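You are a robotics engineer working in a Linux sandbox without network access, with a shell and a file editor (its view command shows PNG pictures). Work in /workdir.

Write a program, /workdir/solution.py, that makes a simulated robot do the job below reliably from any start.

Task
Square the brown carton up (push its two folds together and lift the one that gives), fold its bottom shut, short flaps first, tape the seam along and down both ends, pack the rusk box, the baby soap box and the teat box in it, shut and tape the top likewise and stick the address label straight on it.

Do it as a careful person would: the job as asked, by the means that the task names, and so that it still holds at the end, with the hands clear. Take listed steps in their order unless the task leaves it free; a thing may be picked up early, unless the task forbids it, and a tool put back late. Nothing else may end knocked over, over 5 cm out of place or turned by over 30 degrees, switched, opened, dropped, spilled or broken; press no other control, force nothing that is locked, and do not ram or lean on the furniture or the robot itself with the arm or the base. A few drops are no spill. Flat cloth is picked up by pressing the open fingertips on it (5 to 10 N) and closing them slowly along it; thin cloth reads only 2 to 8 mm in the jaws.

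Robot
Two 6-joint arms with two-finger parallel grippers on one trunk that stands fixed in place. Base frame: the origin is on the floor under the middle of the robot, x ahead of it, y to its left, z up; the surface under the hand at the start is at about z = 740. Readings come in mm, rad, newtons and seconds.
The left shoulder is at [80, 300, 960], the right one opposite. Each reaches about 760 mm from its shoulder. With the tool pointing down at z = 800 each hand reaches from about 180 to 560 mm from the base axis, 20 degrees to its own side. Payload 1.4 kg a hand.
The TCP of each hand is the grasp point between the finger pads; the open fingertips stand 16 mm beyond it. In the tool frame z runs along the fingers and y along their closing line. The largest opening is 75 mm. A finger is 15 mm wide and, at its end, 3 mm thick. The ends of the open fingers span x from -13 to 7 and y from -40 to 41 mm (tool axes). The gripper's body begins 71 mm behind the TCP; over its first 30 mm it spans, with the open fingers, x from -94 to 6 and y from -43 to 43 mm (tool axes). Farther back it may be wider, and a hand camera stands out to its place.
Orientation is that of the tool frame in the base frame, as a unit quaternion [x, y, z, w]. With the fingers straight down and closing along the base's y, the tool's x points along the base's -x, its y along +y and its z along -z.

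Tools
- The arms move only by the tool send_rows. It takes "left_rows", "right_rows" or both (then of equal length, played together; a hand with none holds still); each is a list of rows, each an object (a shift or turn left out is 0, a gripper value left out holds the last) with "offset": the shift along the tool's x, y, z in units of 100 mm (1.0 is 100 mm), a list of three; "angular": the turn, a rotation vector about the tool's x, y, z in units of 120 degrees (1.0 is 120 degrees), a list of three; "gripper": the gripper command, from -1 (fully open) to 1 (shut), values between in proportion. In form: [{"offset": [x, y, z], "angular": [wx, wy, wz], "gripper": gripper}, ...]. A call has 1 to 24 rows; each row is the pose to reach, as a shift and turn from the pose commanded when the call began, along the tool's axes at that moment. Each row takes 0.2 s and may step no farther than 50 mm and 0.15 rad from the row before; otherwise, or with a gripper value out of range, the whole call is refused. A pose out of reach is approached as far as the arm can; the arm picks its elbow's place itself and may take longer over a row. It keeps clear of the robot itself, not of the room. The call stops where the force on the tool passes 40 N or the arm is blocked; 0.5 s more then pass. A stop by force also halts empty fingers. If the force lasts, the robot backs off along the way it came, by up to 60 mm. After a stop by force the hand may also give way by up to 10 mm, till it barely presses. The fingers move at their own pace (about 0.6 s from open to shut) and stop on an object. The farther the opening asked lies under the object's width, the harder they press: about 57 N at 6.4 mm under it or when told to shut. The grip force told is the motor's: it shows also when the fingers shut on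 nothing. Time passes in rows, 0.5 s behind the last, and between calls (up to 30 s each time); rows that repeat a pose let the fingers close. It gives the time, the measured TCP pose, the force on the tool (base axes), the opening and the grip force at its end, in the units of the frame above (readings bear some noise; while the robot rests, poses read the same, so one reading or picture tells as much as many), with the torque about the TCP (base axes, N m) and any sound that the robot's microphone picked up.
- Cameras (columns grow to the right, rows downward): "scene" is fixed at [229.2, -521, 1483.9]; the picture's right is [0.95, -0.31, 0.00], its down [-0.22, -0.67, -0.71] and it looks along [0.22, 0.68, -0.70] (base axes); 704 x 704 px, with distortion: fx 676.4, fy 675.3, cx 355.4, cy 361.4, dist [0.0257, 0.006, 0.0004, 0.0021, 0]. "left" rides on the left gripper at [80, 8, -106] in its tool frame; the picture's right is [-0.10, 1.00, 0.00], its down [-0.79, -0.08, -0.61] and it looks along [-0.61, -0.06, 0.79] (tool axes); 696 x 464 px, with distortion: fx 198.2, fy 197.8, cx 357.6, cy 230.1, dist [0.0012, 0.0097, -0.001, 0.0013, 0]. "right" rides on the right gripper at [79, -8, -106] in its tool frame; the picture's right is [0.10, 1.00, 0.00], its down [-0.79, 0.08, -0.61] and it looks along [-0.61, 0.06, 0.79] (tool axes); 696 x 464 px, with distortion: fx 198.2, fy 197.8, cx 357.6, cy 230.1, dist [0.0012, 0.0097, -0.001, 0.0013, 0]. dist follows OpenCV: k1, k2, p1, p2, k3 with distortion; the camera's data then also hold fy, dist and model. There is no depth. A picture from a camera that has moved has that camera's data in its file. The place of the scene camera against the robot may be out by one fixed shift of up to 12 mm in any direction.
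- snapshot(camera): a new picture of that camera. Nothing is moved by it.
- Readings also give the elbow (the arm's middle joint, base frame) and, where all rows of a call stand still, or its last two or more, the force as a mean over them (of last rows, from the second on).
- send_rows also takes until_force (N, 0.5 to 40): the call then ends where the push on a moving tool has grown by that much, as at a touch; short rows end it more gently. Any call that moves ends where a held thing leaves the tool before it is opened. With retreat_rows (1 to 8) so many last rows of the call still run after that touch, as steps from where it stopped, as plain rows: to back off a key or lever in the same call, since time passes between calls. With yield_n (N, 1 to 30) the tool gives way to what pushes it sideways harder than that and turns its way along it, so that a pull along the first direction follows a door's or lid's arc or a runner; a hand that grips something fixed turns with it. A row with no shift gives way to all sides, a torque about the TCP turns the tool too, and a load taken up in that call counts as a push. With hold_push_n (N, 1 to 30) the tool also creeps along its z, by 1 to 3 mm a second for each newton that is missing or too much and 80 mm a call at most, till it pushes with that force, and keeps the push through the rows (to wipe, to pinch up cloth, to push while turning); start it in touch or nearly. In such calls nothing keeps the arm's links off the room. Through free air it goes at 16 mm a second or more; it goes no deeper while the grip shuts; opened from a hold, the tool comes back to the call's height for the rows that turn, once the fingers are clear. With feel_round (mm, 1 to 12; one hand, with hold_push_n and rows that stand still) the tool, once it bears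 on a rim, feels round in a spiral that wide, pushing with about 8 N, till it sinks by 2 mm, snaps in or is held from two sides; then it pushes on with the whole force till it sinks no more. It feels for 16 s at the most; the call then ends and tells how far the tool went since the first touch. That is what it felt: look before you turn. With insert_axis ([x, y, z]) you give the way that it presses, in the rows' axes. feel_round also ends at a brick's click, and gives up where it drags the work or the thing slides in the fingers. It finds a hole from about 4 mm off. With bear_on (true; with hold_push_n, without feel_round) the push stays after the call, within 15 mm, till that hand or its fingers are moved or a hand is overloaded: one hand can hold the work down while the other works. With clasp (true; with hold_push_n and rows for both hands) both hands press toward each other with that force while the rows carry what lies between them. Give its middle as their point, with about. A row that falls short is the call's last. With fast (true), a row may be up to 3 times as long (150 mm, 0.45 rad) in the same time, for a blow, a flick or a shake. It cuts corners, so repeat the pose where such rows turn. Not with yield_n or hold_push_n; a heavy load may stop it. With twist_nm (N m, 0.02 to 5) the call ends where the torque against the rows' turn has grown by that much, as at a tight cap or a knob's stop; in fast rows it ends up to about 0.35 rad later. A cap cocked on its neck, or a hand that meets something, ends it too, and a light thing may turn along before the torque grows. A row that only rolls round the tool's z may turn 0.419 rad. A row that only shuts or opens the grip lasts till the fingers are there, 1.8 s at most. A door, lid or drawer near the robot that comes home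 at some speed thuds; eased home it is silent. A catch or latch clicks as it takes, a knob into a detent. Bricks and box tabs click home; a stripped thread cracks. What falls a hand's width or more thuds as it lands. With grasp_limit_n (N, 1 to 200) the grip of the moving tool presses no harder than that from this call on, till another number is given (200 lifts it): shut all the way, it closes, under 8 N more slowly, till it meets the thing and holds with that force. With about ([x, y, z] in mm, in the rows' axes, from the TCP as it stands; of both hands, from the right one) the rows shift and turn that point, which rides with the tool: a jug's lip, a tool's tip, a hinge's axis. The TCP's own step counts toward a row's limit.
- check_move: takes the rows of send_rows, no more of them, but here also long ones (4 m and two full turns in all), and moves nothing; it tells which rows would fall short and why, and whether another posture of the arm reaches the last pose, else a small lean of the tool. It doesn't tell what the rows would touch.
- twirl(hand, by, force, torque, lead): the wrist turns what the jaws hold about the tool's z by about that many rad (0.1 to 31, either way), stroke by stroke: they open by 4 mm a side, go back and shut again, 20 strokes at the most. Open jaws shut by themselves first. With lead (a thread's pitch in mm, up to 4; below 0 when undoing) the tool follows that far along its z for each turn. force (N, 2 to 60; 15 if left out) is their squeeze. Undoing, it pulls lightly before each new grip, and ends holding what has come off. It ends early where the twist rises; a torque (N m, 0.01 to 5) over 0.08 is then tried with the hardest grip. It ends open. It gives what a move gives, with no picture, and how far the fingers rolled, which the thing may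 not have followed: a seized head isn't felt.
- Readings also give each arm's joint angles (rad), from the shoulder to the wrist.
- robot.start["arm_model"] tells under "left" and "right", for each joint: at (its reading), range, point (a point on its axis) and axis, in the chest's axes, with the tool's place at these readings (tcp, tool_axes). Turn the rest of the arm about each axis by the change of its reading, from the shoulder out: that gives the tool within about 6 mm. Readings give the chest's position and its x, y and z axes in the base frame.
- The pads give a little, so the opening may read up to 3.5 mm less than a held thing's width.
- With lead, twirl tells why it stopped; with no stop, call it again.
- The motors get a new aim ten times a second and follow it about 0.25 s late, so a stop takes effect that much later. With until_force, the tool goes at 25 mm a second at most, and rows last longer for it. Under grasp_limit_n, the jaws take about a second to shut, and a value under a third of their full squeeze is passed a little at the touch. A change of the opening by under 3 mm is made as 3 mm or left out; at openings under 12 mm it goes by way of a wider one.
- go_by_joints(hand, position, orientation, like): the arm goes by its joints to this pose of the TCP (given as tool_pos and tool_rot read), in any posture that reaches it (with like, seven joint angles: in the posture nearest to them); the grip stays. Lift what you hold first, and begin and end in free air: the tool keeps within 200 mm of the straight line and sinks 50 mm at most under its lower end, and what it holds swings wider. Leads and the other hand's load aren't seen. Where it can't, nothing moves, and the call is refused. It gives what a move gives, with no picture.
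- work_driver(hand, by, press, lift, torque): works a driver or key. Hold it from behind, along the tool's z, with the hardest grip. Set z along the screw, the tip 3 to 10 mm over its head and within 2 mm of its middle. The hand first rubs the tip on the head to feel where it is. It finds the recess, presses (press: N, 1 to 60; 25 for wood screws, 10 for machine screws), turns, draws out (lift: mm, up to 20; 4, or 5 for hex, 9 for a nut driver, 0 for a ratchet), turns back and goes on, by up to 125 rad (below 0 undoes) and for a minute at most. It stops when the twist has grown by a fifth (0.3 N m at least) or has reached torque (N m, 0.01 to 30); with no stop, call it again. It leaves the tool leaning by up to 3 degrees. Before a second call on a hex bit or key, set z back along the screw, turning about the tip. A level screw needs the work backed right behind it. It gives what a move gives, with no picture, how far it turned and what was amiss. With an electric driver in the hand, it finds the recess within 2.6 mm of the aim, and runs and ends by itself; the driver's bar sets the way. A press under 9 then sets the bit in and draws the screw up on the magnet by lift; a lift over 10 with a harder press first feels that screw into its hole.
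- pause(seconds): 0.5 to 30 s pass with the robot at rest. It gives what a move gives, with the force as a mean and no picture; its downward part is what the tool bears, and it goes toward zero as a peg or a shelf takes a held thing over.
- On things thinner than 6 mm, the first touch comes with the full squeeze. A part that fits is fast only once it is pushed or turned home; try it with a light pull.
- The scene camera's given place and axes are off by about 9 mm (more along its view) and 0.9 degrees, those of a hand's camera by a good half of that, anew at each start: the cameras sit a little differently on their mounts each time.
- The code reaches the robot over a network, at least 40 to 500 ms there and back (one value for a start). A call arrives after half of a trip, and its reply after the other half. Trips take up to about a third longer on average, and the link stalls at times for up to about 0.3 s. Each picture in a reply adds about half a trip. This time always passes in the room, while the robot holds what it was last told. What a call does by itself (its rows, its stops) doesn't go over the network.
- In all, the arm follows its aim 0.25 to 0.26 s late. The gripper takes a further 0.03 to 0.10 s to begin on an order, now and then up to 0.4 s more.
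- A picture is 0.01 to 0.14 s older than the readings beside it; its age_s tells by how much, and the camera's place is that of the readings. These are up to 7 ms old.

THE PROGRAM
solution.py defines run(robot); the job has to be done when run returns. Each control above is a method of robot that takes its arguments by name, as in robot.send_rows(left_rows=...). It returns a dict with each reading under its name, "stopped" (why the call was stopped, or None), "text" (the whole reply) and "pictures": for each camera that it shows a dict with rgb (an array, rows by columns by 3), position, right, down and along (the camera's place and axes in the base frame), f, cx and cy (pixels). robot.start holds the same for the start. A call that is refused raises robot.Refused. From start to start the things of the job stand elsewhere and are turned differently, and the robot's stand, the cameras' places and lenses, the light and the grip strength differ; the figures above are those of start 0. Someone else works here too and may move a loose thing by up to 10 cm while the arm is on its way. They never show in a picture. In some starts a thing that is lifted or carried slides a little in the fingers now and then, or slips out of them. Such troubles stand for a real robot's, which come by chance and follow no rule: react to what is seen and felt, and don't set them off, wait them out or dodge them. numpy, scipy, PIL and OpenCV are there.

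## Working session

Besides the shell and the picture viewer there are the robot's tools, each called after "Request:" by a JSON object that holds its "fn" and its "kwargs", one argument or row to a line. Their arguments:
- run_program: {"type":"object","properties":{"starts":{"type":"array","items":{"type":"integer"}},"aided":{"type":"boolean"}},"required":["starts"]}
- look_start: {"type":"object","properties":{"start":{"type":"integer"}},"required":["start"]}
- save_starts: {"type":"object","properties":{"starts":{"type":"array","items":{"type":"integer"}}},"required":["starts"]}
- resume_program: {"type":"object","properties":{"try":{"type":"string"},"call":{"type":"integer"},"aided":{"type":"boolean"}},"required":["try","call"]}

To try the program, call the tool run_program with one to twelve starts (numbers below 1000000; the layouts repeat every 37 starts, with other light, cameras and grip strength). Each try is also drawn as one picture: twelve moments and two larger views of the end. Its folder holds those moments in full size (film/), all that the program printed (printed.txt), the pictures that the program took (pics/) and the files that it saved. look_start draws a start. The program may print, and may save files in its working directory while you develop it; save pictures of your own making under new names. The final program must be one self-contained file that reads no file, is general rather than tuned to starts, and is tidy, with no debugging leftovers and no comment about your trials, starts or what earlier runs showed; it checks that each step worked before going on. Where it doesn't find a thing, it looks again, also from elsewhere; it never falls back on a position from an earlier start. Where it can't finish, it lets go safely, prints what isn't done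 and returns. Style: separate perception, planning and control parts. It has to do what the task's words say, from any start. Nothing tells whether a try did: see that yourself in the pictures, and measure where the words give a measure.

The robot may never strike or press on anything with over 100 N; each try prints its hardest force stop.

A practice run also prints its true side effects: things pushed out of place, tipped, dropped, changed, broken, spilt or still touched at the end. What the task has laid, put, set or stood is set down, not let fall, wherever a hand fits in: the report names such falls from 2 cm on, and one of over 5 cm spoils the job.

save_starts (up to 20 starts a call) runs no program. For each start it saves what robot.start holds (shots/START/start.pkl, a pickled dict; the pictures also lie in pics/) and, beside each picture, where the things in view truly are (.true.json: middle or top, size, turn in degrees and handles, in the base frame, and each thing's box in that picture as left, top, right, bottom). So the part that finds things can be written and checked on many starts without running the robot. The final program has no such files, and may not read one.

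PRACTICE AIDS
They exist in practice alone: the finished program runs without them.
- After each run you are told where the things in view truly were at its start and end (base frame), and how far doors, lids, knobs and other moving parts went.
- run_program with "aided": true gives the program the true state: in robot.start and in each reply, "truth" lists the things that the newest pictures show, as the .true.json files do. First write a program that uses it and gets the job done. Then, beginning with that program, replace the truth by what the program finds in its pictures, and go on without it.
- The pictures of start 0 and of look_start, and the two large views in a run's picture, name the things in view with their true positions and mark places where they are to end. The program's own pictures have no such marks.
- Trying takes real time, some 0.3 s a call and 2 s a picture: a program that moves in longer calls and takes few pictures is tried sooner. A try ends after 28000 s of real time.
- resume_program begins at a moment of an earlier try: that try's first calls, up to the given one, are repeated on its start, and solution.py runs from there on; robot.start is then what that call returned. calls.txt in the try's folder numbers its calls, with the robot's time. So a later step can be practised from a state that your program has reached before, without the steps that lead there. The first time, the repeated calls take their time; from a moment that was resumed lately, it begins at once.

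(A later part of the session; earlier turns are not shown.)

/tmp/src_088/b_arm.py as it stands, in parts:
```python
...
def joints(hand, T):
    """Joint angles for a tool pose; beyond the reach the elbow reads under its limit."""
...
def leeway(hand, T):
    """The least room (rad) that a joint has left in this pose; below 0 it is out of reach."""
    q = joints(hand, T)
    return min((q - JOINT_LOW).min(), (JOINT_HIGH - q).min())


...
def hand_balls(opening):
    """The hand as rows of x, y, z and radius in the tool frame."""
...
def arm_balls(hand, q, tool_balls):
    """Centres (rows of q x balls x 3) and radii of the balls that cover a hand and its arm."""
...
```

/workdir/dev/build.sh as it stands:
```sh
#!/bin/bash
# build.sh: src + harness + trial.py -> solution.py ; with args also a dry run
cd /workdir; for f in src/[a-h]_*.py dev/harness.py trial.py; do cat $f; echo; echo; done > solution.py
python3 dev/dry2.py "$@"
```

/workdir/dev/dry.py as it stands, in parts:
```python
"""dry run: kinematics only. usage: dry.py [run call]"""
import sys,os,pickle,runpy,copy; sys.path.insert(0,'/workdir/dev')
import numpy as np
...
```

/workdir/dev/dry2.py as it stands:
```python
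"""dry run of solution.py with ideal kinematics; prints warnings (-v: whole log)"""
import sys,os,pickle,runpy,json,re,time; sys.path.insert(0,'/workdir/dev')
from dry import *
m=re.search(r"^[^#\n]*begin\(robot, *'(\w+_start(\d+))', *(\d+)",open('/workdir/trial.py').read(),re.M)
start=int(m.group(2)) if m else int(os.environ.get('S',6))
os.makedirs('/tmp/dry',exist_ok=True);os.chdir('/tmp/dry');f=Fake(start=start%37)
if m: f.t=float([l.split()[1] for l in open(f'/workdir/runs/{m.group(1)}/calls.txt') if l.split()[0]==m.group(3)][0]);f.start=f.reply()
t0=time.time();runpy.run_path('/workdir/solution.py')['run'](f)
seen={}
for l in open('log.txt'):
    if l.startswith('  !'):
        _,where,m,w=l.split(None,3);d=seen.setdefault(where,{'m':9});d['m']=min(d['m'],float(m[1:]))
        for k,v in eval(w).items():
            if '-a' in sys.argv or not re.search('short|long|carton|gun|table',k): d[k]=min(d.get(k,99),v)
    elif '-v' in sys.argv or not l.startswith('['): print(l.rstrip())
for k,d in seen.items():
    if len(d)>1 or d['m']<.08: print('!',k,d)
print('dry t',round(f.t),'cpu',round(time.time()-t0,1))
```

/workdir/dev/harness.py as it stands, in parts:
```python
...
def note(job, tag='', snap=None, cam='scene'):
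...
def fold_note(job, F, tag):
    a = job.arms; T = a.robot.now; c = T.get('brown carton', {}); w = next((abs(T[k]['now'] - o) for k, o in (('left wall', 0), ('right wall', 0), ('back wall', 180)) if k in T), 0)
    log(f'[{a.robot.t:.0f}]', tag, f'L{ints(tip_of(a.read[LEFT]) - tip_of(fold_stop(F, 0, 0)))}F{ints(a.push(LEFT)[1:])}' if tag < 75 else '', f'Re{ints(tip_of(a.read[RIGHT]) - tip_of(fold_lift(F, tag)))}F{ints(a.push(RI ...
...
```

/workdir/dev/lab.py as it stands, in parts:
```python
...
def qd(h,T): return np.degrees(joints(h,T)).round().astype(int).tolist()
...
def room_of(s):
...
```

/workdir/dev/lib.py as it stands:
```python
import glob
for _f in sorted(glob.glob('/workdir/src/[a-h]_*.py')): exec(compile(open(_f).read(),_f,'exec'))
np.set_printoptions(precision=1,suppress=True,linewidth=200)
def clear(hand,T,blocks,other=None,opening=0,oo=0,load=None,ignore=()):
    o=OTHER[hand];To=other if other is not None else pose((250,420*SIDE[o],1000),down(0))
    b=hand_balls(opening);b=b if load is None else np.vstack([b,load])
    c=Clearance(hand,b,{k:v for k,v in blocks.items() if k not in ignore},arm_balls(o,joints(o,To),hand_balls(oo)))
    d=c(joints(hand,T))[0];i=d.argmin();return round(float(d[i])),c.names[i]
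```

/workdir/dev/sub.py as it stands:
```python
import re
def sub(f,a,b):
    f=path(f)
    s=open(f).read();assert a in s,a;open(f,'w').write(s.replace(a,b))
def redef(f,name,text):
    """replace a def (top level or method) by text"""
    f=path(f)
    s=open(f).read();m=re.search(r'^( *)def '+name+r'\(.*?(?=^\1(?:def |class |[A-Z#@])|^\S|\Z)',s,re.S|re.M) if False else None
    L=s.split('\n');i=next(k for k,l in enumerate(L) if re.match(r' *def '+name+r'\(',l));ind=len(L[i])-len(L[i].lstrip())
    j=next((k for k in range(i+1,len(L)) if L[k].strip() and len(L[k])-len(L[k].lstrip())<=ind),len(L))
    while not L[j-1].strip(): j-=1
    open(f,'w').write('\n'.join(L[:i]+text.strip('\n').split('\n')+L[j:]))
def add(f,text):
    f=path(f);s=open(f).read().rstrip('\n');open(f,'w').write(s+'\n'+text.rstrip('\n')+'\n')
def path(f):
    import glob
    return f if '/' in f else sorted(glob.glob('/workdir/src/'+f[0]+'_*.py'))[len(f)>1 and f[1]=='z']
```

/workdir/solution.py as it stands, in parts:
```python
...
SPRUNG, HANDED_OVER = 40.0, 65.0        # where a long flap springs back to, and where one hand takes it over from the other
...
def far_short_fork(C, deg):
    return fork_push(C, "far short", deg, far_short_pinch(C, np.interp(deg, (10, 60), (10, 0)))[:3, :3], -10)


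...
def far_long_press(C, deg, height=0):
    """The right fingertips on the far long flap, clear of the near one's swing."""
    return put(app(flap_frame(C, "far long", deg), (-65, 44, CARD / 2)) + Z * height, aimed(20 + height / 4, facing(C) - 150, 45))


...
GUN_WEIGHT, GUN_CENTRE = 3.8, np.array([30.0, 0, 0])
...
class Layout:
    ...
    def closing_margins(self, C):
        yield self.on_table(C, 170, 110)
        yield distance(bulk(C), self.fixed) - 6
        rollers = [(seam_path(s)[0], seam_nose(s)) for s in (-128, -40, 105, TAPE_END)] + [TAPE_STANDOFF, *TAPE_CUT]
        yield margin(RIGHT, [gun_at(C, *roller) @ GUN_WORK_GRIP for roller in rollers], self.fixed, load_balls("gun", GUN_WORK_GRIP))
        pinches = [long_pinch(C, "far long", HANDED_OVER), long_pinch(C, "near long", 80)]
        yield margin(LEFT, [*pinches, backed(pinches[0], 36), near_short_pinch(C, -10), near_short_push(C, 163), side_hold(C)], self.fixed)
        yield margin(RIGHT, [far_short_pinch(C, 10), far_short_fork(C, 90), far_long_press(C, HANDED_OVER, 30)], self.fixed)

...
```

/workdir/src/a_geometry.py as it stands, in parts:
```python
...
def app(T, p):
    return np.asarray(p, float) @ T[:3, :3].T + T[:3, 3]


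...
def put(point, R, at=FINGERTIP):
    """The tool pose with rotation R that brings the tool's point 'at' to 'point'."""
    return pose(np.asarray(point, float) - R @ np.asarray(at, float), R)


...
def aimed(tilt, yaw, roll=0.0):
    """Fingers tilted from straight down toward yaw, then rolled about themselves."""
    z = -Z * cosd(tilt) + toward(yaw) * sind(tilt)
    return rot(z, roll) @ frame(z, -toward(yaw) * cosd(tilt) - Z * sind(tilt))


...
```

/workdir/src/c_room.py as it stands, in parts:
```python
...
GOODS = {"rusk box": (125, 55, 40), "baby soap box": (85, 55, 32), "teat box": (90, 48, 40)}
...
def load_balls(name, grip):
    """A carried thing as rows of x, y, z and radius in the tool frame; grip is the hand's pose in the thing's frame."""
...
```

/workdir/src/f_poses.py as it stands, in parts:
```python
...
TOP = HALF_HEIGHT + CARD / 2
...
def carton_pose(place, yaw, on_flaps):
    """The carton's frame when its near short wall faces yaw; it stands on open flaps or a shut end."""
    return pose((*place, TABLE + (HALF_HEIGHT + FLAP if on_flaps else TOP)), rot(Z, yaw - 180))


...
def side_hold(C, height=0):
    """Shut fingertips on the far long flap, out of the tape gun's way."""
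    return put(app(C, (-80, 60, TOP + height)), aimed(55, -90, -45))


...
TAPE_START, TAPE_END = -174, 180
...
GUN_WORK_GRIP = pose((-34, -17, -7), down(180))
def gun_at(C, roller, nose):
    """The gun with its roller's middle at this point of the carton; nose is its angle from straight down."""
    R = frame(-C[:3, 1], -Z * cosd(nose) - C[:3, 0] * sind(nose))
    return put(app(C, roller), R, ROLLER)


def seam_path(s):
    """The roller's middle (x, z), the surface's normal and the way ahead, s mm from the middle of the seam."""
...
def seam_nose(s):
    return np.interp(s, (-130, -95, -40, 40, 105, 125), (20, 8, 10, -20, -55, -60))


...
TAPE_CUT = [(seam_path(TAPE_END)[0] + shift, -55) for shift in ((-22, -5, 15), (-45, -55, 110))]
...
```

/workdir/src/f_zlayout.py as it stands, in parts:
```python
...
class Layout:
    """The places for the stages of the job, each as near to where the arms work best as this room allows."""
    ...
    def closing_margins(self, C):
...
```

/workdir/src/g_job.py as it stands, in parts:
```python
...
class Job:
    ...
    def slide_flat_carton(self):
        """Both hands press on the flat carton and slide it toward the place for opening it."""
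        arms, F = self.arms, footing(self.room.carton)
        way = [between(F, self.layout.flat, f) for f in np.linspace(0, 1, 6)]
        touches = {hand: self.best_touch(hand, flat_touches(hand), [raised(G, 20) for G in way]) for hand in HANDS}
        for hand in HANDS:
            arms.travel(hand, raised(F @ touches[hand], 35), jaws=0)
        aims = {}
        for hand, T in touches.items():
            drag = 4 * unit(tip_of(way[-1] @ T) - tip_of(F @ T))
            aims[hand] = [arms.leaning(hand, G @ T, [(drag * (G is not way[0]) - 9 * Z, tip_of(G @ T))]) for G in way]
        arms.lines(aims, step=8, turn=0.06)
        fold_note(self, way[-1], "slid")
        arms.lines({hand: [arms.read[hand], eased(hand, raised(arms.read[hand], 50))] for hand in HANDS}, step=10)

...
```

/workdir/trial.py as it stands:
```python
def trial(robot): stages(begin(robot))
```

```bash
cd /workdir && for s in 1 33; do echo "#### $s"; S=$s dev/build.sh 2>&1 | grep -v -E '^(lowered|hub|table)' | cut -c1-220; done
```

```text
#### 1
place open [370,-30] 180 [32,19,22,31]
place clos [420,30] 138 [38,19,17,13,30]
place pack [360,-42] 185 [85,27]
place clos [390,-132] 113 [119,32,15,13,36]
place gun_ [265,-440] 50 [273,24,32]
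== find the things: call 37 t 70
pick rusk box (0, 0, 0) 25
place marg [495,200] 63 [48,27,32]
pick baby soap box (0, 0, 12) 22
place marg [630,230] 70 [125,36,36]
FAIL TypeError("'<' not supported between instances of 'str' and 'int'") attempt:1561 make_room:1644 slide_flat_carton:1628 fold_note:2190
! let_go:1532 {'m': 0.3, 'l:rusk box': -18, 'l:baby soap box': -14}
! set_down:1539 {'m': 0.29, 'l:rusk box': -2, 'l:baby soap box': 0}
! reach_for:1510 {'m': 0.41, 'l:baby soap box': 7}
! shut_on:1518 {'m': 0.41, 'l:baby soap box': 7}
dry t 136 cpu 8.7
#### 33
place open [430,-75] 170 [18,35,66,45]
place clos [435,-60] 138 [12,46,28,18,57]
place pack [375,-72] 185 [17,82]
place clos [435,-72] 128 [18,27,18,18,58]
place gun_ [355,-410] 75 [160,20,59]
== find the things: call 38 t 79
pick rusk box (180, 0, 0) 25
place marg [540,140] 39 [34,31,37]
pick baby soap box (0, 0, 18) 20
place marg [630,140] 47 [103,3,4]
FAIL TypeError("'<' not supported between instances of 'str' and 'int'") attempt:1561 make_room:1644 slide_flat_carton:1628 fold_note:2190
! set_down:1537 {'m': 0.03, 'l:teat box': 8, 'l:rusk box': 4}
! let_go:1532 {'m': 0.03, 'l:rusk box': -18, 'l:baby soap box': -14}
! set_down:1539 {'m': 0.01, 'l:rusk box': -3, 'l:baby soap box': 1}
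! reach_for:1510 {'m': 0.24, 'l:baby soap box': 6}
! shut_on:1518 {'m': 0.24, 'l:baby soap box': 6}
! set_down:1536 {'m': 0.03}
dry t 141 cpu 5.9
```

```bash
cd /workdir && python3 - <<'E'
import sys; sys.path.insert(0,'/workdir/dev')
from sub import *
sub('g','''        fold_note(self, way[-1], "slid")\n''','''        note(self, "slid", "slid")\n''')
E
for s in 1 33; do echo "#### $s"; S=$s dev/build.sh 2>&1 | grep -v -E '^(lowered|hub|table|place)' | cut -c1-220; done
```

```text
#### 1
Trying to tape the bottom: no free way for the right arm
Trying to tape the bottom: the carton is not to be seen
== find the things: call 37 t 70
pick rusk box (0, 0, 0) 25
pick baby soap box (0, 0, 12) 22
== make room: call 79 t 144
== square the carton up: call 105 t 202
== stand it on its top: call 115 t 227
== fetch the tape gun: call 132 t 258
== short: call 177 t 330
== fold the bottom: call 196 t 372
TROUBLE @240 no free way for the right arm tape_end:1961 set_down:1536 travel:639 plan_path:517
TROUBLE @243 the carton is not to be seen tape_end:1956 is_taped:1948 find:1071
== tape the bottom: call 266 t 505
== turn the carton over: call 302 t 571
pick rusk box (0, 0, 0) 25
== pack the rusk box: call 319 t 602
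pick baby soap box (0, 0, 12) 22
== pack the baby soap box: call 338 t 634
pick teat box (180, 6, -18) 20
== pack the teat box: call 354 t 659
== short: call 402 t 738
== fold the top: call 421 t 780
== tape the top: call 487 t 908
== take the label: call 494 t 924
== stick the label on: call 517 t 965
== put the tape gun back: call 535 t 999
! let_go:1532 {'m': 0.26, 'l:rusk box': -18, 'l:baby soap box': -14, 'l:teat box': -14}
! set_down:1539 {'m': 0.26, 'l:rusk box': -2, 'l:baby soap box': 0}
! reach_for:1510 {'m': 0.26, 'l:baby soap box': 7}
! shut_on:1518 {'m': 0.26, 'l:baby soap box': 7}
! fold_long_flaps:1772 {'m': -0.1}
! roll_tape:1806 {'m': 0.24, 'r:other arm': -30}
! roll_over_edge:1820 {'m': 0.42, 'r:other arm': -33}
! tape_seam:1858 {'m': 0.27, 'r:other arm': -42}
! tape_seam:1861 {'m': 0.54, 'l:other arm': -38}
! back_off:1551 {'m': 0.54, 'r:other arm': -15, 'l:other arm': 2}
! back_off:1555 {'m': 0.22, 'l:other arm': -15}
! set_down:1536 {'m': 0.2, 'r:other arm': -26}
! stow:1925 {'m': 0.33, 'l:rusk box': -2}
! stow:1928 {'m': 0.17, 'l:rusk box': -3, 'l:baby soap box': -3, 'l:teat box': -2}
! take_label:1972 {'m': 0.43, 'l:label': 0}
! stick_label:1984 {'m': 0.24, 'l:other arm': 6}
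dry t 999 cpu 34.3
#### 33
== find the things: call 38 t 79
pick rusk box (180, 0, 0) 25
pick baby soap box (0, 0, 18) 20
== make room: call 79 t 149
== square the carton up: call 105 t 207
== stand it on its top: call 115 t 232
== fetch the tape gun: call 131 t 259
== short: call 175 t 333
== fold the bottom: call 194 t 372
== tape the bottom: call 260 t 500
== turn the carton over: call 297 t 566
pick rusk box (180, 0, 0) 25
== pack the rusk box: call 314 t 593
pick baby soap box (0, 18, 24) 6
== pack the baby soap box: call 334 t 628
pick teat box (180, -12, -24) 2
== pack the teat box: call 350 t 655
== short: call 397 t 740
== fold the top: call 416 t 780
== tape the top: call 482 t 907
== take the label: call 489 t 925
== stick the label on: call 512 t 966
== put the tape gun back: call 529 t 998
! set_down:1537 {'m': 0.03, 'l:teat box': 8, 'l:rusk box': 4}
! let_go:1532 {'m': 0.03, 'l:rusk box': -18, 'l:baby soap box': -14, 'l:teat box': -14}
! set_down:1539 {'m': 0.01, 'l:rusk box': -3, 'l:baby soap box': 1}
! reach_for:1510 {'m': 0.13, 'l:baby soap box': 5}
! shut_on:1518 {'m': 0.13, 'l:baby soap box': 5}
! set_down:1536 {'m': 0.03}
! carry:1698 {'m': -0.01}
! roll_tape:1806 {'m': 0.19, 'r:other arm': 2}
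! roll_over_edge:1820 {'m': 0.4, 'r:other arm': 0}
! tape_seam:1858 {'m': 0.21, 'r:other arm': -6}
! tape_seam:1861 {'m': 0.65, 'l:other arm': -3}
! pick:1917 {'m': 0.13, 'l:baby soap box': 2, 'l:teat box': 8}
! stow:1925 {'m': 0.22, 'l:rusk box': -13}
! stow:1928 {'m': 0.17, 'l:rusk box': -3, 'l:baby soap box': -3, 'l:teat box': -2}
! take_label:1972 {'m': 0.44, 'l:label': 0}
! stick_label:1984 {'m': 0.43, 'l:other arm': 6}
dry t 998 cpu 23.1
```

```bash
cd /workdir && cat src/f_poses.py
```

```text
# ------------------------------------------- planning: where the hands go

TOP = HALF_HEIGHT + CARD / 2
END = HALF_LENGTH + CARD
TIPPED = 22


def carton_pose(place, yaw, on_flaps):
    """The carton's frame when its near short wall faces yaw; it stands on open flaps or a shut end."""
    return pose((*place, TABLE + (HALF_HEIGHT + FLAP if on_flaps else TOP)), rot(Z, yaw - 180))


def footing(carton):
    """The frame on the table under the lying carton's front wall."""
    return carton.pose @ inv(lying_pose(np.eye(4), 90 - carton.skew))


def flat_touches(hand):
    """Ways for a hand's pads to bear on the flat carton, in the frame of its footing."""
    point = (-20, 70, 8) if hand == LEFT else (20, -130, 8)
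    return [put(point, aimed(tilt, yaw - 90 * SIDE[hand], roll))
            for tilt in (15, 25, 35) for yaw in range(-90, 91, 30) for roll in (-90, 90)]


def fold_stop(F, off, height, lean=28):
    """The left fingertips on the table, beside the fold that stays down."""
    return F @ put((-32, HALF_LENGTH + 6 + off, height), rot(X, -lean) @ down(), (0, 3, 16))


def fold_lift(F, deg, off=0, height=0):
    """The right fingertips' edge in the crease of the fold that gives."""
    point = (-32, -off - HALF_LENGTH - 2 * HALF_WIDTH * cosd(deg), CARD + 2 * HALF_WIDTH * sind(deg) + height)
    return F @ put(point, rot(X, 25) @ down(), (0, 3, 16))


def fold_load(F, deg):
    across = np.interp(deg, (10, 30, 50, 70, 90, 110, 135), (14, 11, 8, 7.5, 4, 0, -2))
    return F[:3, :3] @ (0, across, np.interp(deg, (10, 30, 50, 70, 85, 100, 135), (1, 0, -3, -8, -17, -12, -7)))


def facing(C):
    return heading(-C[:3, 0]) % 360


def flap_pinch(C, side, deg, slant, along, out, turn):
    """Jaws round a flap, the fingers in its plane and slanted toward its x."""
    z = X * sind(slant) - Y * cosd(slant)
    return flap_frame(C, side, deg) @ put((along, out, 0), frame(z, turn * np.cross(Z, z)))


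def roof_pinch(C):
    """The left jaws on the flap that is uppermost while the carton lies."""
    return flap_pinch(C, "far long", 0, -30, 0, 50, 1)


def tipped(C, deg):
    """The lying carton, tipped about the far edge that it rests on."""
    edge = np.array([0, -HALF_WIDTH - CARD, -HALF_HEIGHT - FLAP])
    return C @ pose(edge, rot(X, -deg)) @ pose(-edge)


def roof_hook(C, deg):
    """The open jaws lift that flap while the carton tips; they are turned as they will be once it is TIPPED."""
    return put(tip_of(roof_pinch(tipped(C, deg))), roof_pinch(tipped(C, TIPPED))[:3, :3])


def aloft(C, height):
    """The open carton with its lowest corner at this height over the table."""
    return raised(C, TABLE + height + abs(C[2, :3]) @ (END, HALF_WIDTH + CARD, HALF_HEIGHT + FLAP) - C[2, 3])


def near_short_pinch(C, deg):
    return flap_pinch(C, "near short", deg, -20, 0, 52, 1)


def far_short_pinch(C, deg):
    return flap_pinch(C, "far short", deg, 28, -10, 52, -1)


def long_pinch(C, side, deg):
    """The left jaws on a long flap's near end, the fingers nearly along its hinge."""
    way = SIDES[side][1]
    slant = np.interp(C[2, 3] - TABLE, (TOP, HALF_HEIGHT + FLAP), (57 + 5 * way, 64))
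    return flap_pinch(C, side, deg, -slant * way, 93 * way, 60, way)


def flap_push(C, side, deg, lean, along):
    """Shut fingers on a flap: their slanted back on its free edge at first, then their tips on its face."""
    n = C[:3, :3] @ SIDES[side]
    R = frame(n * sind(lean) - Z * cosd(lean), n)
    F = flap_frame(C, side, deg)
    if deg < 45 + lean:
        return put(app(F, (along, FLAP, CARD / 2)), R, (-21, 0, 3))
    return put(app(F, (along, PUSH_RADIUS, CARD / 2)), R, (np.interp(deg - lean, (80, 130), (-8, 6)), 0, 16))


PUSH_RADIUS, FORK = 60.0, 36.0
SPRUNG, HANDED_OVER = 40.0, 65.0        # where a long flap springs back to, and where one hand takes it over from the other


def near_short_push(C, deg):
    return flap_push(C, "near short", deg, np.interp(deg, (135, 165), (-26, -15)), 0)


def fork_push(C, side, deg, R, along):
    """Open jaws astride a flap, the outer finger's pad on its face."""
    outer = np.sign(R[:, 1] @ C[:3, :3] @ SIDES[side])
    return put(app(flap_frame(C, side, deg), (along, PUSH_RADIUS - 4, CARD / 2)), R, (0, outer * FORK / 2, 16))


def near_short_fork(C, deg):
    return fork_push(C, "near short", deg, near_short_pinch(C, np.interp(deg, (0, 60), (-10, -25)))[:3, :3], 0)


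def far_short_fork(C, deg):
    return fork_push(C, "far short", deg, far_short_pinch(C, np.interp(deg, (10, 60), (10, 0)))[:3, :3], -10)


def flap_load(C, side, deg, T):
    """What the fingers exert to hold a flap at deg against its crease."""
    moment = (230 if "short" in side else 340) * np.interp(deg, (-10, 20, 90, 160), (0, 0.85, 1, 1.2))
    return [(-flap_frame(C, side, max(deg, 30))[:3, 2] * moment / PUSH_RADIUS, tip_of(T))]


def far_long_press(C, deg, height=0):
    """The right fingertips on the far long flap, clear of the near one's swing."""
    return put(app(flap_frame(C, "far long", deg), (-65, 44, CARD / 2)) + Z * height, aimed(20 + height / 4, facing(C) - 150, 45))


def seam_hold(C, deg=90):
    """The left fingertips on both long flaps, near the end where the tape will finish; with the jaws' opening."""
    _, across, height = app(flap_frame(np.eye(4), "far long", deg), (0, 56, CARD / 2))
    return put(app(C, (-60, 0, height)), aimed(35, facing(C) - 180), (7, 0, 16)), min(2 * across, 75)


def side_hold(C, height=0):
    """Shut fingertips on the far long flap, out of the tape gun's way."""
    return put(app(C, (-80, 60, TOP + height)), aimed(55, -90, -45))


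def wall_touch(point, normal, lean, slant):
    """Shut fingertips on an upright wall, slanted only about the tool's x so that their pads bear.

    The hand comes from above, leaning away from the robot by 'lean'.
    """
    away = np.cross(normal, Z) * np.sign(normal[1])
    up = Z * cosd(lean) + away * sind(lean)
    return put(point + 2 * normal, frame(-normal * cosd(slant) - up * sind(slant), Z * sind(lean) - away * cosd(lean)))


def wall_touches(C, axle, normal):
    """Ways to touch the carton where an axle comes out of a long wall, in the carton's frame."""
    point = app(C, axle + normal * (HALF_WIDTH + CARD))
    return [inv(C) @ wall_touch(point, C[:3, :3] @ normal, lean, slant) for lean in range(-70, 71, 7) for slant in (36, 45, 54)]


def tumbled(spot, height, deg):
    """The upside-down carton over a spot, its middle at this height, rolled away from the robot by deg."""
    return shadow(spot) @ pose(Z * height, rot(Y, deg))


def way_onto_wall(spot, C):
    turn = [tumbled(spot, height, deg) for height, deg in ((185, 30), (180, 60), (END + 22, 90), (END - 3, 90))]
    return [raised(C, 20), between(raised(C, 20), tumbled(spot, 185, 15), 0.6)] + turn


def way_upright(spot, C):
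    stages = (END + 20, 90), (145, 120), (125, 150), (78, 180), (TOP - 1, 180)
    return [raised(C, 12)] + [tumbled(spot, height, deg) for height, deg in stages]


def settled(C):
    """How the carton comes to rest from a pose on these ways."""
    quarters = round(np.arccos(np.clip(C[2, 2], -1, 1)) * 2 / np.pi)
    return tumbled(pose(C[:3, 3], rot(Z, heading(C[:3, 1]) - 90)), (HALF_HEIGHT + FLAP, END, TOP)[quarters], 90 * quarters)


FLOOR = 2 * CARD + 0.5 - TOP
BERTHS = {"rusk box": (20, -38, 0, -18), "baby soap box": (10, 32, 0, 9), "teat box": (20, -29, 40, -9)}     # x, y, height, tilt


def berth(name):
    along, across, base, _ = BERTHS[name]
    return pose((along, across, FLOOR + base + GOODS[name][2] / 2))


def stowing_way(name):
    """The hand's poses from the carton's mouth to a box's berth; a tilt keeps the hand off the long flaps."""
    (_, across, _, tilt), size = BERTHS[name], GOODS[name]
    last = raised(berth(name), size[1] / 2 * abs(sind(tilt)) + 1) @ pose((0, 0, 0), rot(X, tilt)) @ box_grip(size)
    stages = (-8, 148, 0), (-8, 100, 0.1), (-8, 62, 0.35), (-3, 34, 0.65)
    return [pose((x, across * part, z), rot(X, tilt * part) @ down(0)) for x, z, part in stages if z > last[2, 3] + 15] + [last]


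def box_grip(size, turn=0, pitch=0, roll=0):
    """The hand on a box, behind its middle, so that the box comes to lie clear of the near flap's swing."""
    return pose((0, 0, 0), rot(Z, turn)) @ put((-16, 0, size[2] / 2 - 19), rot(X, roll) @ rot(Y, pitch) @ down(0))


LABEL_GRIP = put((-41, 0, 0), aimed(60, 0, 90))
LABEL_SPOT = pose((0, -30, TOP + 0.5))


def label_hold(S, height):
    """The held end of the label at this height over its spot S, while its free end rests on the carton."""
    return S @ pose((98 - np.sqrt(97 ** 2 - min(height, 62) ** 2), 0, height)) @ LABEL_GRIP


def label_dab(S, x, height=0):
    return S @ put((x, 0, height), aimed(32, 135), (7, 0, 16))


# The tape gun's frame: x toward its nose, z along the roller.
GUN_WEIGHT, GUN_CENTRE = 3.8, np.array([30.0, 0, 0])
ROLLER, ROLLER_RADIUS = np.array([141.5, -50.5, 0]), 12.0
TAPE_START, TAPE_END = -174, 180
GUN_CARRY_GRIP = pose((-72, -17, -7), down(0))
GUN_WORK_GRIP = pose((-34, -17, -7), down(180))


def gun_at(C, roller, nose):
    """The gun with its roller's middle at this point of the carton; nose is its angle from straight down."""
    R = frame(-C[:3, 1], -Z * cosd(nose) - C[:3, 0] * sind(nose))
    return put(app(C, roller), R, ROLLER)


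def seam_path(s):
    """The roller's middle (x, z), the surface's normal and the way ahead, s mm from the middle of the seam."""
    side, beyond = (-1 if s > 0 else 1), max(abs(s) - END, 0)
    turn = min(np.degrees(beyond / ROLLER_RADIUS), 90)
    normal = np.array([side * sind(turn), 0, cosd(turn)])
    edge = np.array([side * min(abs(s), END), 0, TOP - max(beyond - ROLLER_RADIUS * np.pi / 2, 0)])
    return edge + ROLLER_RADIUS * normal, normal, np.cross(normal, Y)


def seam_nose(s):
    return np.interp(s, (-130, -95, -40, 40, 105, 125), (20, 8, 10, -20, -55, -60))


def seam_pressure(s):
    """Lighter round the edges, where the soft arm would jump."""
    return np.interp(abs(s), (95, 112, 132, 145), (7, 3, 3, 5.5))


# The roller's place and the nose's angle before the tape is laid, and while it is drawn over the blade.
TAPE_STANDOFF = seam_path(TAPE_START)[0] + (18, 0, 8), 20
TAPE_CUT = [(seam_path(TAPE_END)[0] + shift, -55) for shift in ((-22, -5, 15), (-45, -55, 110))]
# Where the tape has to be, with the hand that can look there and the surface's normal.
TAPE_LINES = ((LEFT, ((-105, 0, TOP), (105, 0, TOP)), Z),
              (LEFT, ((-END, 0, TOP - 10), (-END, 0, TOP - 32)), -X),
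              (RIGHT, ((END, 0, TOP - 10), (END, 0, TOP - 32)), X))
```

```bash
cd /workdir && cat src/b_arm.py | sed -n 1,150p; cat dev/top.py
```

```text
# --------------------------------------------------------------- arm model

HANDS = LEFT, RIGHT = "left", "right"
SIDE = {LEFT: 1, RIGHT: -1}
OTHER = {LEFT: RIGHT, RIGHT: LEFT}
UPPER_ARM, FOREARM, WRIST, HAND, HAND_OFFSET, SHOULDER_OFFSET = 264.0, 252.2, 74.0, 166.3, 44.0, 20.0
ELBOW_BEND = 0.2404
JOINT_LOW = np.array([-2.583, -1.536, ELBOW_BEND, -1.536, 0.035, -2.059])
JOINT_HIGH = np.array([3.019, 2.059, 3.054, 1.536, 3.107, 2.059])
EASY_LOW = np.array([-1.6, -0.25, 0.68, -1.36, 0.21, -1.88])      # free of the limits and of the robot's own body
EASY_HIGH = np.array([1.25, 1.88, 2.4, 1.36, 2.93, 1.88])
JOINT_STIFFNESS = np.array([300, 300, 300, 14, 14.5, 12.0])     # N m per rad


def arm_base(hand):
    return np.array([60.0, 300.0 * SIDE[hand], 960.0])


def joints(hand, T):
    """Joint angles for a tool pose; beyond the reach the elbow reads under its limit."""
    side, x, z = SIDE[hand], T[:3, 0], T[:3, 2]
    wrist = T[:3, 3] - HAND * z - HAND_OFFSET * x - arm_base(hand)
    azimuth = np.arctan2(wrist[1], wrist[0])
    out = np.array([np.cos(azimuth), np.sin(azimuth), 0.0])
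    across = np.array([-out[1], out[0], 0.0])
    pitch = (np.arctan2(z @ out, z[2]) + 1.07) % (2 * np.pi) - 1.07
    link = np.sin(pitch) * out + np.cos(pitch) * Z
    span = wrist - WRIST * link - SHOULDER_OFFSET * out
    length = np.linalg.norm(span)
    elbow = np.arccos(np.clip((length ** 2 - UPPER_ARM ** 2 - FOREARM ** 2) / (2 * UPPER_ARM * FOREARM), -1, 1))
    shoulder = np.arctan2(span @ out, span[2]) - np.arctan2(FOREARM * np.sin(elbow), UPPER_ARM + FOREARM * np.cos(elbow))
    elbow += ELBOW_BEND - max(0.0, length - UPPER_ARM - FOREARM) / 100
    x0 = np.cross(across, link)
    roll = np.arctan2(x @ np.cross(z, x0), x @ x0)
    return np.array([-side * azimuth, shoulder, elbow, pitch - shoulder - elbow,
                     np.pi / 2 + side * np.arcsin(np.clip(z @ across, -1, 1)), -side * roll])


def chain(hand, q):
    """Tool poses, joint axes and points on these axes for rows of joint angles."""
    q, side = np.asarray(q, float)[..., None], SIDE[hand]
    azimuth, yaw, roll = -side * q[..., 0, :], side * (q[..., 4, :] - np.pi / 2), -side * q[..., 5, :]
    out = np.cos(azimuth) * X + np.sin(azimuth) * Y
    across = np.cos(azimuth) * Y - np.sin(azimuth) * X
    upper, fore, link = (np.sin(a) * out + np.cos(a) * Z for a in (
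        q[..., 1, :], q[..., 1, :] + q[..., 2, :] - ELBOW_BEND, q[..., 1:4, :].sum(-2)))
    base = arm_base(hand) + 0 * out
    shoulder = base + SHOULDER_OFFSET * out
    elbow = shoulder + UPPER_ARM * upper
    wrist = elbow + FOREARM * fore
    hub = wrist + WRIST * link
    z = np.cos(yaw) * link + np.sin(yaw) * across
    x0 = np.cross(across, link)
    x = np.cos(roll) * x0 + np.sin(roll) * np.cross(z, x0)
    T = np.zeros(out.shape[:-1] + (4, 4))
    T[..., :3, :] = np.stack([x, np.cross(z, x), z, hub + HAND * z + HAND_OFFSET * x], -1)
    T[..., 3, 3] = 1
    axes = np.stack([0 * out - side * Z, across, across, across, -side * x0, -side * z], -2)
    return T, axes, np.stack([base, shoulder, elbow, wrist, hub, hub], -2)


def tool_pose(hand, q):
    return chain(hand, q)[0]


def leeway(hand, T):
    """The least room (rad) that a joint has left in this pose; below 0 it is out of reach."""
    q = joints(hand, T)
    return min((q - JOINT_LOW).min(), (JOINT_HIGH - q).min())


def is_easy(hand, T):
    q = joints(hand, T)
    return ((EASY_LOW < q) & (q < EASY_HIGH)).all()


def eased(hand, T):
    """The pose, with the fingers tipped away from the shoulder as far as the arm's reach asks."""
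    across = np.cross(T[:3, 3] - arm_base(hand), Z)
    tipped = [pose(T[:3, 3], rot(across, deg) @ T[:3, :3]) for deg in range(0, 45, 2)]
    return next((E for E in tipped if leeway(hand, E) > 0.15), T)


def jacobian(hand, q, point):
    """Metres that a point of the tool moves for each rad of each joint (6 x 3)."""
    _, axes, points = chain(hand, q)
    return np.cross(axes, np.asarray(point, float) - points) / 1000


def wind_up(hand, q, loads):
    """How far the joints' aims must lie beyond q for the tool to exert loads [(force, point)]."""
    return sum((jacobian(hand, q, p) @ np.asarray(f, float) for f, p in loads), np.zeros(6)) / JOINT_STIFFNESS


class Calibration:
    """How an arm truly differs from its readings: the joints' offsets, a shift of its base, a shift and turn of its camera."""

    SPREAD = np.array([0.5, 0.6, 0.8, 3.5, 2, 2, 2, 2, 2, 3.5, 3.5, 3.5, 0.35, 0.35, 0.35])

    def __init__(self, hand, errors=np.zeros(15)):
        self.hand, self.errors, self.offsets = hand, errors, np.radians(errors[:6])
        home = pose(arm_base(hand) + 220 * X, down())
        self.shift = errors[6:9] + (home - tool_pose(hand, joints(hand, home) + self.offsets))[:3, 3]

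    def nudged(self, change):
        return Calibration(self.hand, self.errors + change)

    def true(self, reading):
        return moved(tool_pose(self.hand, joints(self.hand, reading) + self.offsets), self.shift)

    def camera(self, reading, given):
        return self.true(reading) @ inv(reading) @ given @ nudged(np.eye(4), self.errors[9:])

    def command(self, T):
        """What to command for the true pose T; at a joint's limit only the fingertips' place is made good."""
        q = joints(self.hand, moved(T, -self.shift)) - self.offsets
        for _ in range(8):
            command = tool_pose(self.hand, np.clip(q, JOINT_LOW + 0.02, JOINT_HIGH - 0.02))
            miss = tip_of(T) - tip_of(self.true(command))
            if np.linalg.norm(miss) < 0.2:
                break
            q = joints(self.hand, moved(command, miss))
        if np.linalg.norm(miss) > 8:
            raise Trouble(f"out of the {self.hand} arm's reach")
        return command


def hand_balls(opening):
    """The hand as rows of x, y, z and radius in the tool frame."""
    balls = []
    for z, thick, x0 in ((15, 1.5, -8), (5, 3.5, -13), (-10, 6.5, -20), (-25, 12, -33), (-40, 18, -52), (-55, 24, -78)):
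        for x in np.linspace(x0, 7, 2 if z > -20 else 4):
            balls += [(x, side * (opening / 2 + y), z, 0) for side in (-1, 1) for y in (0, thick)]
    balls += [(x, y, z, 0) for z in (-71, -101) for x in np.linspace(-94, 6, 5) for y in np.linspace(-50, 50, 5)]
    balls += [(-44, 0, z, 35) for z in (-120, -145, -170)] + [(x, 0, x / 6 - 125, 6) for x in (10, 35, 60)]
    return np.array(balls + [(84, 0, -112, 20)], float)


def arm_balls(hand, q, tool_balls):
    """Centres (rows of q x balls x 3) and radii of the balls that cover a hand and its arm."""
    T, axes, points = chain(hand, np.atleast_2d(q))
    wrist_motor = points[:, None, 4] + 53 * SIDE[hand] * axes[:, None, 4]
    elbow_housing = 0.85 * points[:, None, 2] + 0.15 * points[:, None, 3]
    centres = [tool_balls[:, :3] @ T[:, :3, :3].transpose(0, 2, 1) + T[:, None, :3, 3], wrist_motor, elbow_housing]
    radii = [tool_balls[:, 3], [36, 85]]
    for joint, radius, parts in ((1, 45, np.linspace(0.4, 1, 5)), (2, 40, np.linspace(0.3, 1, 6)), (3, 40, np.linspace(0, 1, 3))):
        a, b = points[:, None, joint], points[:, None, joint + 1]
        centres.append(a + (b - a) * parts[:, None])
        radii.append(np.full(len(parts), radius))
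    return np.concatenate(centres, 1), np.concatenate(radii)
from see import *
def top_view(run,calls,k=2.4):
    xs=np.arange(950,-200,-k);ys=np.arange(750,-950,-k);G=np.stack([*np.meshgrid(xs,ys,indexing='ij'),np.full((len(xs),len(ys)),740.)],-1)
    out=np.zeros(G.shape,np.uint8);best=np.zeros(G.shape[:2])
    last=replay(run,calls[-1])[0]
    for c in calls:
        e,v=replay(run,c);v.camera=last.arms.calibration[v.hand].camera(v.reading,v.given)
        s=v.shows(G.reshape(-1,3),[]).reshape(G.shape[:2])*unit(v.camera[:3,3]-G)[...,2]
        im=v.sample(np.clip(v.rgb*(100/v.rgb.mean()),0,255).astype(np.uint8),v.pixels(G));m=s>best;out[m]=im[m];best[m]=s[m]
    for x in range(-100,950,100): out[int((950-x)/k),::4]=255;cv2.putText(out,str(x),(0,int((950-x)/k)),0,.35,(255,255,0))
    for y in range(-900,750,100): out[::4,int((750-y)/k)]=255;cv2.putText(out,str(y),(int((750-y)/k),10),0,.35,(255,255,0))
    return out
def calls_of(run,most): return sorted({int(f.split('/')[-1].split('_')[0]) for f in glob.glob(f'/workdir/runs/{run}/v/*.pkl')}&set(range(most)))
```

```bash
cd /workdir/dev && cat > /tmp/q1.py <<'E'
import sys; sys.path.insert(0,'/workdir/dev')
from lab import *
def apart(L,Rs,load):
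    a=arm_balls(LEFT,joints(LEFT,L),hand_balls(0));b=arm_balls(RIGHT,[joints(RIGHT,T) for T in Rs],np.array([*hand_balls(22),*load]))
    D=cdist(b[0].reshape(-1,3),a[0][0]).reshape(len(Rs),len(b[1]),-1)-a[1]-b[1][:,None]
    i=np.unravel_index(D.argmin(),D.shape);nh=len(hand_balls(0))
    return round(D.min()),int(i[0]),int(i[1]-nh-len(load)),int(i[2]-nh)
rollers=[(seam_path(s)[0],seam_nose(s)) for s in (-40,20,70,105,140,TAPE_END)]+TAPE_CUT
load=load_balls('gun',GUN_WORK_GRIP)
for spot,h,on in (((435,-45),138,1),((465,-72),133,0),((420,30),138,1),((390,-132),113,0),((435,-60),138,1),((435,-72),128,0)):
    C=carton_pose(spot,h,on);Rs=[gun_at(C,*r)@GUN_WORK_GRIP for r in rollers]
    print(spot,h,apart(side_hold(C),Rs,load),qd(LEFT,side_hold(C)))
    o=[]
    for t in (45,55,65):
      for y in range(-150,-29,15):
        for r in (-90,-67,-45,-22,0):
            L=put(app(C,(-80,60,TOP)),aimed(t,y,r));o.append((min(apart(L,Rs,load)[0],round(120*leeway(LEFT,L))),t,y,r))
    print('   ',sorted(o)[::-1][:6])
E
python3 /tmp/q1.py; grep -n -A6 "def aimed" ../src/a_geometry.py
```

```text
(435, -45) 138 (9, 3, -41, 1) [17, 26, 96, 36, 38, -18]
    [(23, 65, -105, -90), (21, 65, -90, 0), (21, 65, -105, -67), (20, 65, -75, -45), (20, 65, -75, -67), (19, 55, -75, -67)]
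(465, -72) 133 (21, 3, -41, 1) [18, 41, 90, 25, 39, -15]
    [(28, 65, -90, -22), (25, 55, -90, -22), (23, 65, -90, 0), (23, 65, -90, -45), (22, 65, -75, -45), (21, 55, -90, -45)]
(420, 30) 138 (-25, 6, -41, 3) [6, 23, 99, 49, 35, -34]
    [(-8, 65, -75, -67), (-8, 55, -75, -67), (-10, 55, -75, -90), (-11, 65, -75, -90), (-11, 45, -75, -67), (-12, 65, -75, -45)]
(390, -132) 113 (-22, 7, -41, 1) [28, 37, 98, 11, 44, -2]
    [(-15, 65, -90, -90), (-18, 55, -90, -90), (-19, 65, -90, -67), (-19, 65, -105, 0), (-19, 55, -90, -67), (-19, 45, -60, 0)]
(435, -60) 138 (16, 3, -41, 1) [19, 27, 96, 33, 39, -15]
    [(32, 65, -105, -90), (28, 65, -75, -45), (28, 65, -90, 0), (26, 65, -105, -67), (24, 55, -75, -45), (23, 65, -75, -22)]
(435, -72) 128 (8, 7, -41, 4) [19, 37, 97, 20, 39, -14]
    [(15, 65, -90, -67), (14, 65, -90, -45), (14, 55, -90, -90), (12, 65, -90, 0), (12, 65, -90, -22), (12, 65, -90, -90)]
133:def aimed(tilt, yaw, roll=0.0):
134-    """Fingers tilted from straight down toward yaw, then rolled about themselves."""
135-    z = -Z * cosd(tilt) + toward(yaw) * sind(tilt)
136-    return rot(z, roll) @ frame(z, -toward(yaw) * cosd(tilt) - Z * sind(tilt))
137-
138-
139-def middle_of(points):
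```

```bash
cd /workdir/dev && cat > /tmp/q2.py <<'E'
import sys; sys.path.insert(0,'/workdir/dev')
from lab import *
import lib
lib.layout_note=lambda *a:0
def apart(L,Rs,load):
    a=arm_balls(LEFT,joints(LEFT,L),hand_balls(0));ra=np.minimum(a[1],55)
    P=np.vstack([app(T,load[:,:3]) for T in Rs])
    return (cdist(P,a[0][0])-ra-np.tile(load[:,3],len(Rs))[:,None]).min()
rollers=[(seam_path(s)[0],seam_nose(s)) for s in (70,105,140,TAPE_END)]+TAPE_CUT
load=load_balls('gun',GUN_WORK_GRIP)
r=room_of(1);L=Layout.__new__(Layout);L.room=r;L.fixed={n:b for n,b in r.things.items() if n not in (*GOODS,'gun','table')}
for on in (1,0):
  o=[]
  for x in range(330,500,15):
    for y in range(-180,61,15):
      for h in range(103,160,5):
        C=carton_pose((x,y),h,on);m=[]
        for v in L.closing_margins(C):
            m.append(round(v))
            if v<-8: break
        else:
            m.append(round(apart(side_hold(C),[gun_at(C,*q)@GUN_WORK_GRIP for q in rollers],load)));o.append((min(m),x,y,h,m))
  print(*sorted(o)[::-1][:10],sep='\n');print()
E
time python3 /tmp/q2.py
```

```text
(20, 405, -150, 123, [148, 23, 20, 34, 65, 28])
(16, 405, -135, 123, [137, 16, 27, 38, 61, 23])
(14, 405, -150, 128, [151, 20, 14, 27, 72, 36])
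(14, 390, -180, 118, [155, 51, 14, 31, 63, 16])
(12, 405, -135, 128, [141, 12, 14, 31, 69, 36])
(12, 390, -120, 123, [116, 19, 12, 32, 54, 21])
(12, 390, -135, 123, [126, 29, 12, 34, 59, 27])
(12, 390, -150, 123, [137, 35, 12, 34, 64, 30])
(12, 390, -165, 123, [148, 44, 12, 30, 69, 30])
(12, 375, -165, 118, [134, 59, 12, 37, 56, 15])

(7, 390, -105, 123, [105, 14, 7, 18, 50, 14])
(7, 390, -120, 123, [116, 19, 7, 24, 54, 23])
(7, 375, -135, 118, [113, 45, 7, 20, 46, 9])
(7, 375, -150, 118, [124, 51, 7, 21, 51, 18])
(5, 390, -135, 118, [124, 31, 7, 21, 48, 5])
(5, 360, -165, 113, [122, 69, 5, 20, 43, 7])
(4, 405, -120, 123, [126, 8, 4, 24, 56, 18])
(4, 390, -135, 123, [126, 29, 4, 24, 59, 30])
(3, 390, -90, 123, [95, 3, 7, 13, 45, 3])
(3, 375, -165, 113, [132, 58, 3, 23, 45, 5])

real	0m12.199s
user	0m12.368s
sys	0m0.028s
```

View /workdir/shots/1/pics/000_scene.png

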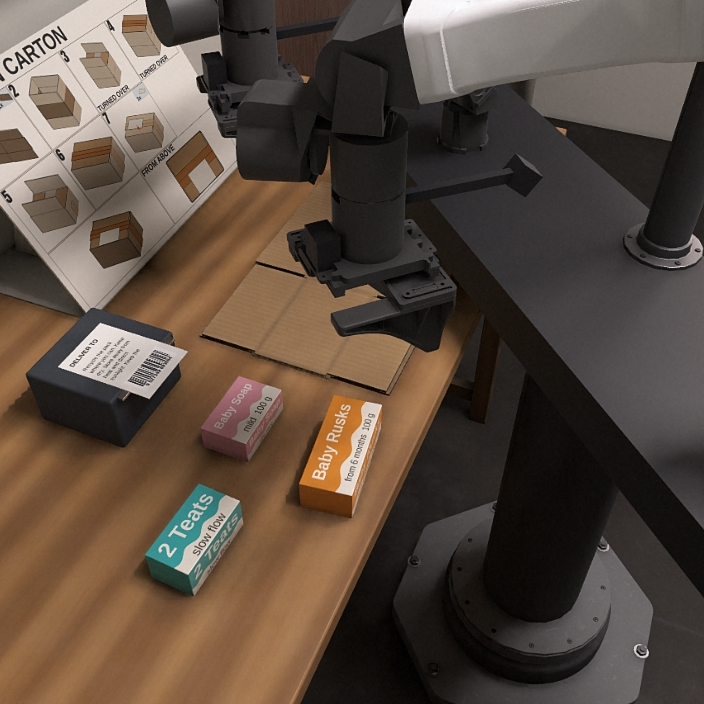

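```bash
cd /workdir && python3 - <<'E'
import sys; sys.path.insert(0,'/workdir/dev')
from sub import *
sub('fz','''        pinches = [long_pinch''','''        left_arm = arm_balls(LEFT, joints(LEFT, side_hold(C)), hand_balls(0))[0][0]
        yield cdist([app(gun_at(C, *roller), GUN_BUTT) for roller in rollers], left_arm).min() - 62
        pinches = [long_pinch''')
sub('f','''GUN_WEIGHT, GUN_CENTRE = 3.8, np.array([30.0, 0, 0])''','''GUN_WEIGHT, GUN_CENTRE, GUN_BUTT = 3.8, (30, 0, 0), (-137, -17, 0)''')
sub('fz','''far_short_fork(C, 90), far_long_press(C, HANDED_OVER, 30)]''','''far_short_fork(C, 90), far_long_press(C, 45, 45)]''')
E
grep -n "GUN_CENTRE" src/*; sed -n 1772p solution.py; for s in 1 33; do echo "#### $s"; S=$s dev/build.sh 2>&1 | grep -v -E '^(lowered|hub|table|==|! (let_go|shut_on|take_l|stow:1930))' | cut -c1-220; done
```

```text
src/f_poses.py:214:GUN_WEIGHT, GUN_CENTRE, GUN_BUTT = 3.8, (30, 0, 0), (-137, -17, 0)
src/g_job.py:308:        loads = [(Z * GUN_WEIGHT, app(G, GUN_CENTRE)), (C[:3, :3] @ force, app(G, ROLLER))]
        arms.line(RIGHT, [far_long_press(C, deg) for deg in (75, 60, 45)] + [far_long_press(C, 45, 45)], step=10)
#### 1
place open [370,-30] 180 [32,19,22,31]
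place clos [390,-120] 123 [116,19,12,21,32,53]
place pack [360,-42] 185 [85,27]
place clos [390,-102] 123 [103,11,7,12,17,48]
place gun_ [265,-440] 50 [273,24,32]
pick rusk box (0, 0, 0) 25
place marg [465,200] 58 [31,27,28]
pick baby soap box (0, 0, 12) 22
place marg [630,230] 70 [125,36,36]
pick rusk box (0, 0, 0) 25
pick baby soap box (0, 0, 12) 22
pick teat box (180, 6, -18) 20
! set_down:1541 {'m': 0.24, 'l:rusk box': -3, 'l:baby soap box': 0}
! reach_for:1512 {'m': 0.26, 'l:baby soap box': 7}
! carry:1700 {'m': 0.03}
! roll_tape:1808 {'m': 0.18, 'r:other arm': -16}
! roll_over_edge:1822 {'m': 0.38, 'r:other arm': -24}
! tape_seam:1860 {'m': 0.2, 'r:other arm': -27}
! tape_seam:1863 {'m': 0.7, 'l:other arm': -21}
! set_down:1538 {'m': 0.26, 'r:other arm': -17}
! approach:1500 {'m': 0.08, 'r:stand': -14}
! tumble:1882 {'m': 0.12, 'r:stand': -9}
! tumble:1884 {'m': 0.12, 'r:stand': 3}
! stow:1927 {'m': 0.33, 'l:rusk box': -2}
! stick_label:1986 {'m': 0.46, 'l:other arm': 6}
dry t 999 cpu 27.5
#### 33
place open [430,-75] 170 [18,35,66,45]
place clos [435,-60] 138 [12,46,28,41,18,52]
place pack [375,-72] 185 [17,82]
place clos [435,-87] 128 [28,17,16,17,23,61]
place gun_ [355,-410] 75 [160,20,59]
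pick rusk box (180, 0, 0) 25
place marg [540,140] 39 [34,31,37]
pick baby soap box (0, 0, 18) 20
place marg [630,140] 47 [103,3,4]
pick rusk box (180, 0, 0) 25
pick baby soap box (0, 18, 24) 6
pick teat box (180, -12, -24) 2
! set_down:1539 {'m': 0.03, 'l:teat box': 8, 'l:rusk box': 4}
! set_down:1541 {'m': 0.01, 'l:rusk box': -3, 'l:baby soap box': 1}
! reach_for:1512 {'m': 0.13, 'l:baby soap box': 5}
! set_down:1538 {'m': 0.03, 'r:other arm': 8}
! carry:1700 {'m': -0.01}
! roll_tape:1808 {'m': 0.15, 'r:other arm': 5}
! roll_over_edge:1822 {'m': 0.38, 'r:other arm': 0}
! tape_seam:1860 {'m': 0.17, 'r:other arm': 3}
! tape_seam:1863 {'m': 0.65, 'l:other arm': 7}
! pick:1919 {'m': 0.13, 'l:baby soap box': 2, 'l:teat box': 8}
! stow:1927 {'m': 0.22, 'l:rusk box': -13}
! stick_label:1986 {'m': 0.51, 'l:other arm': 6}
dry t 988 cpu 20.9
```

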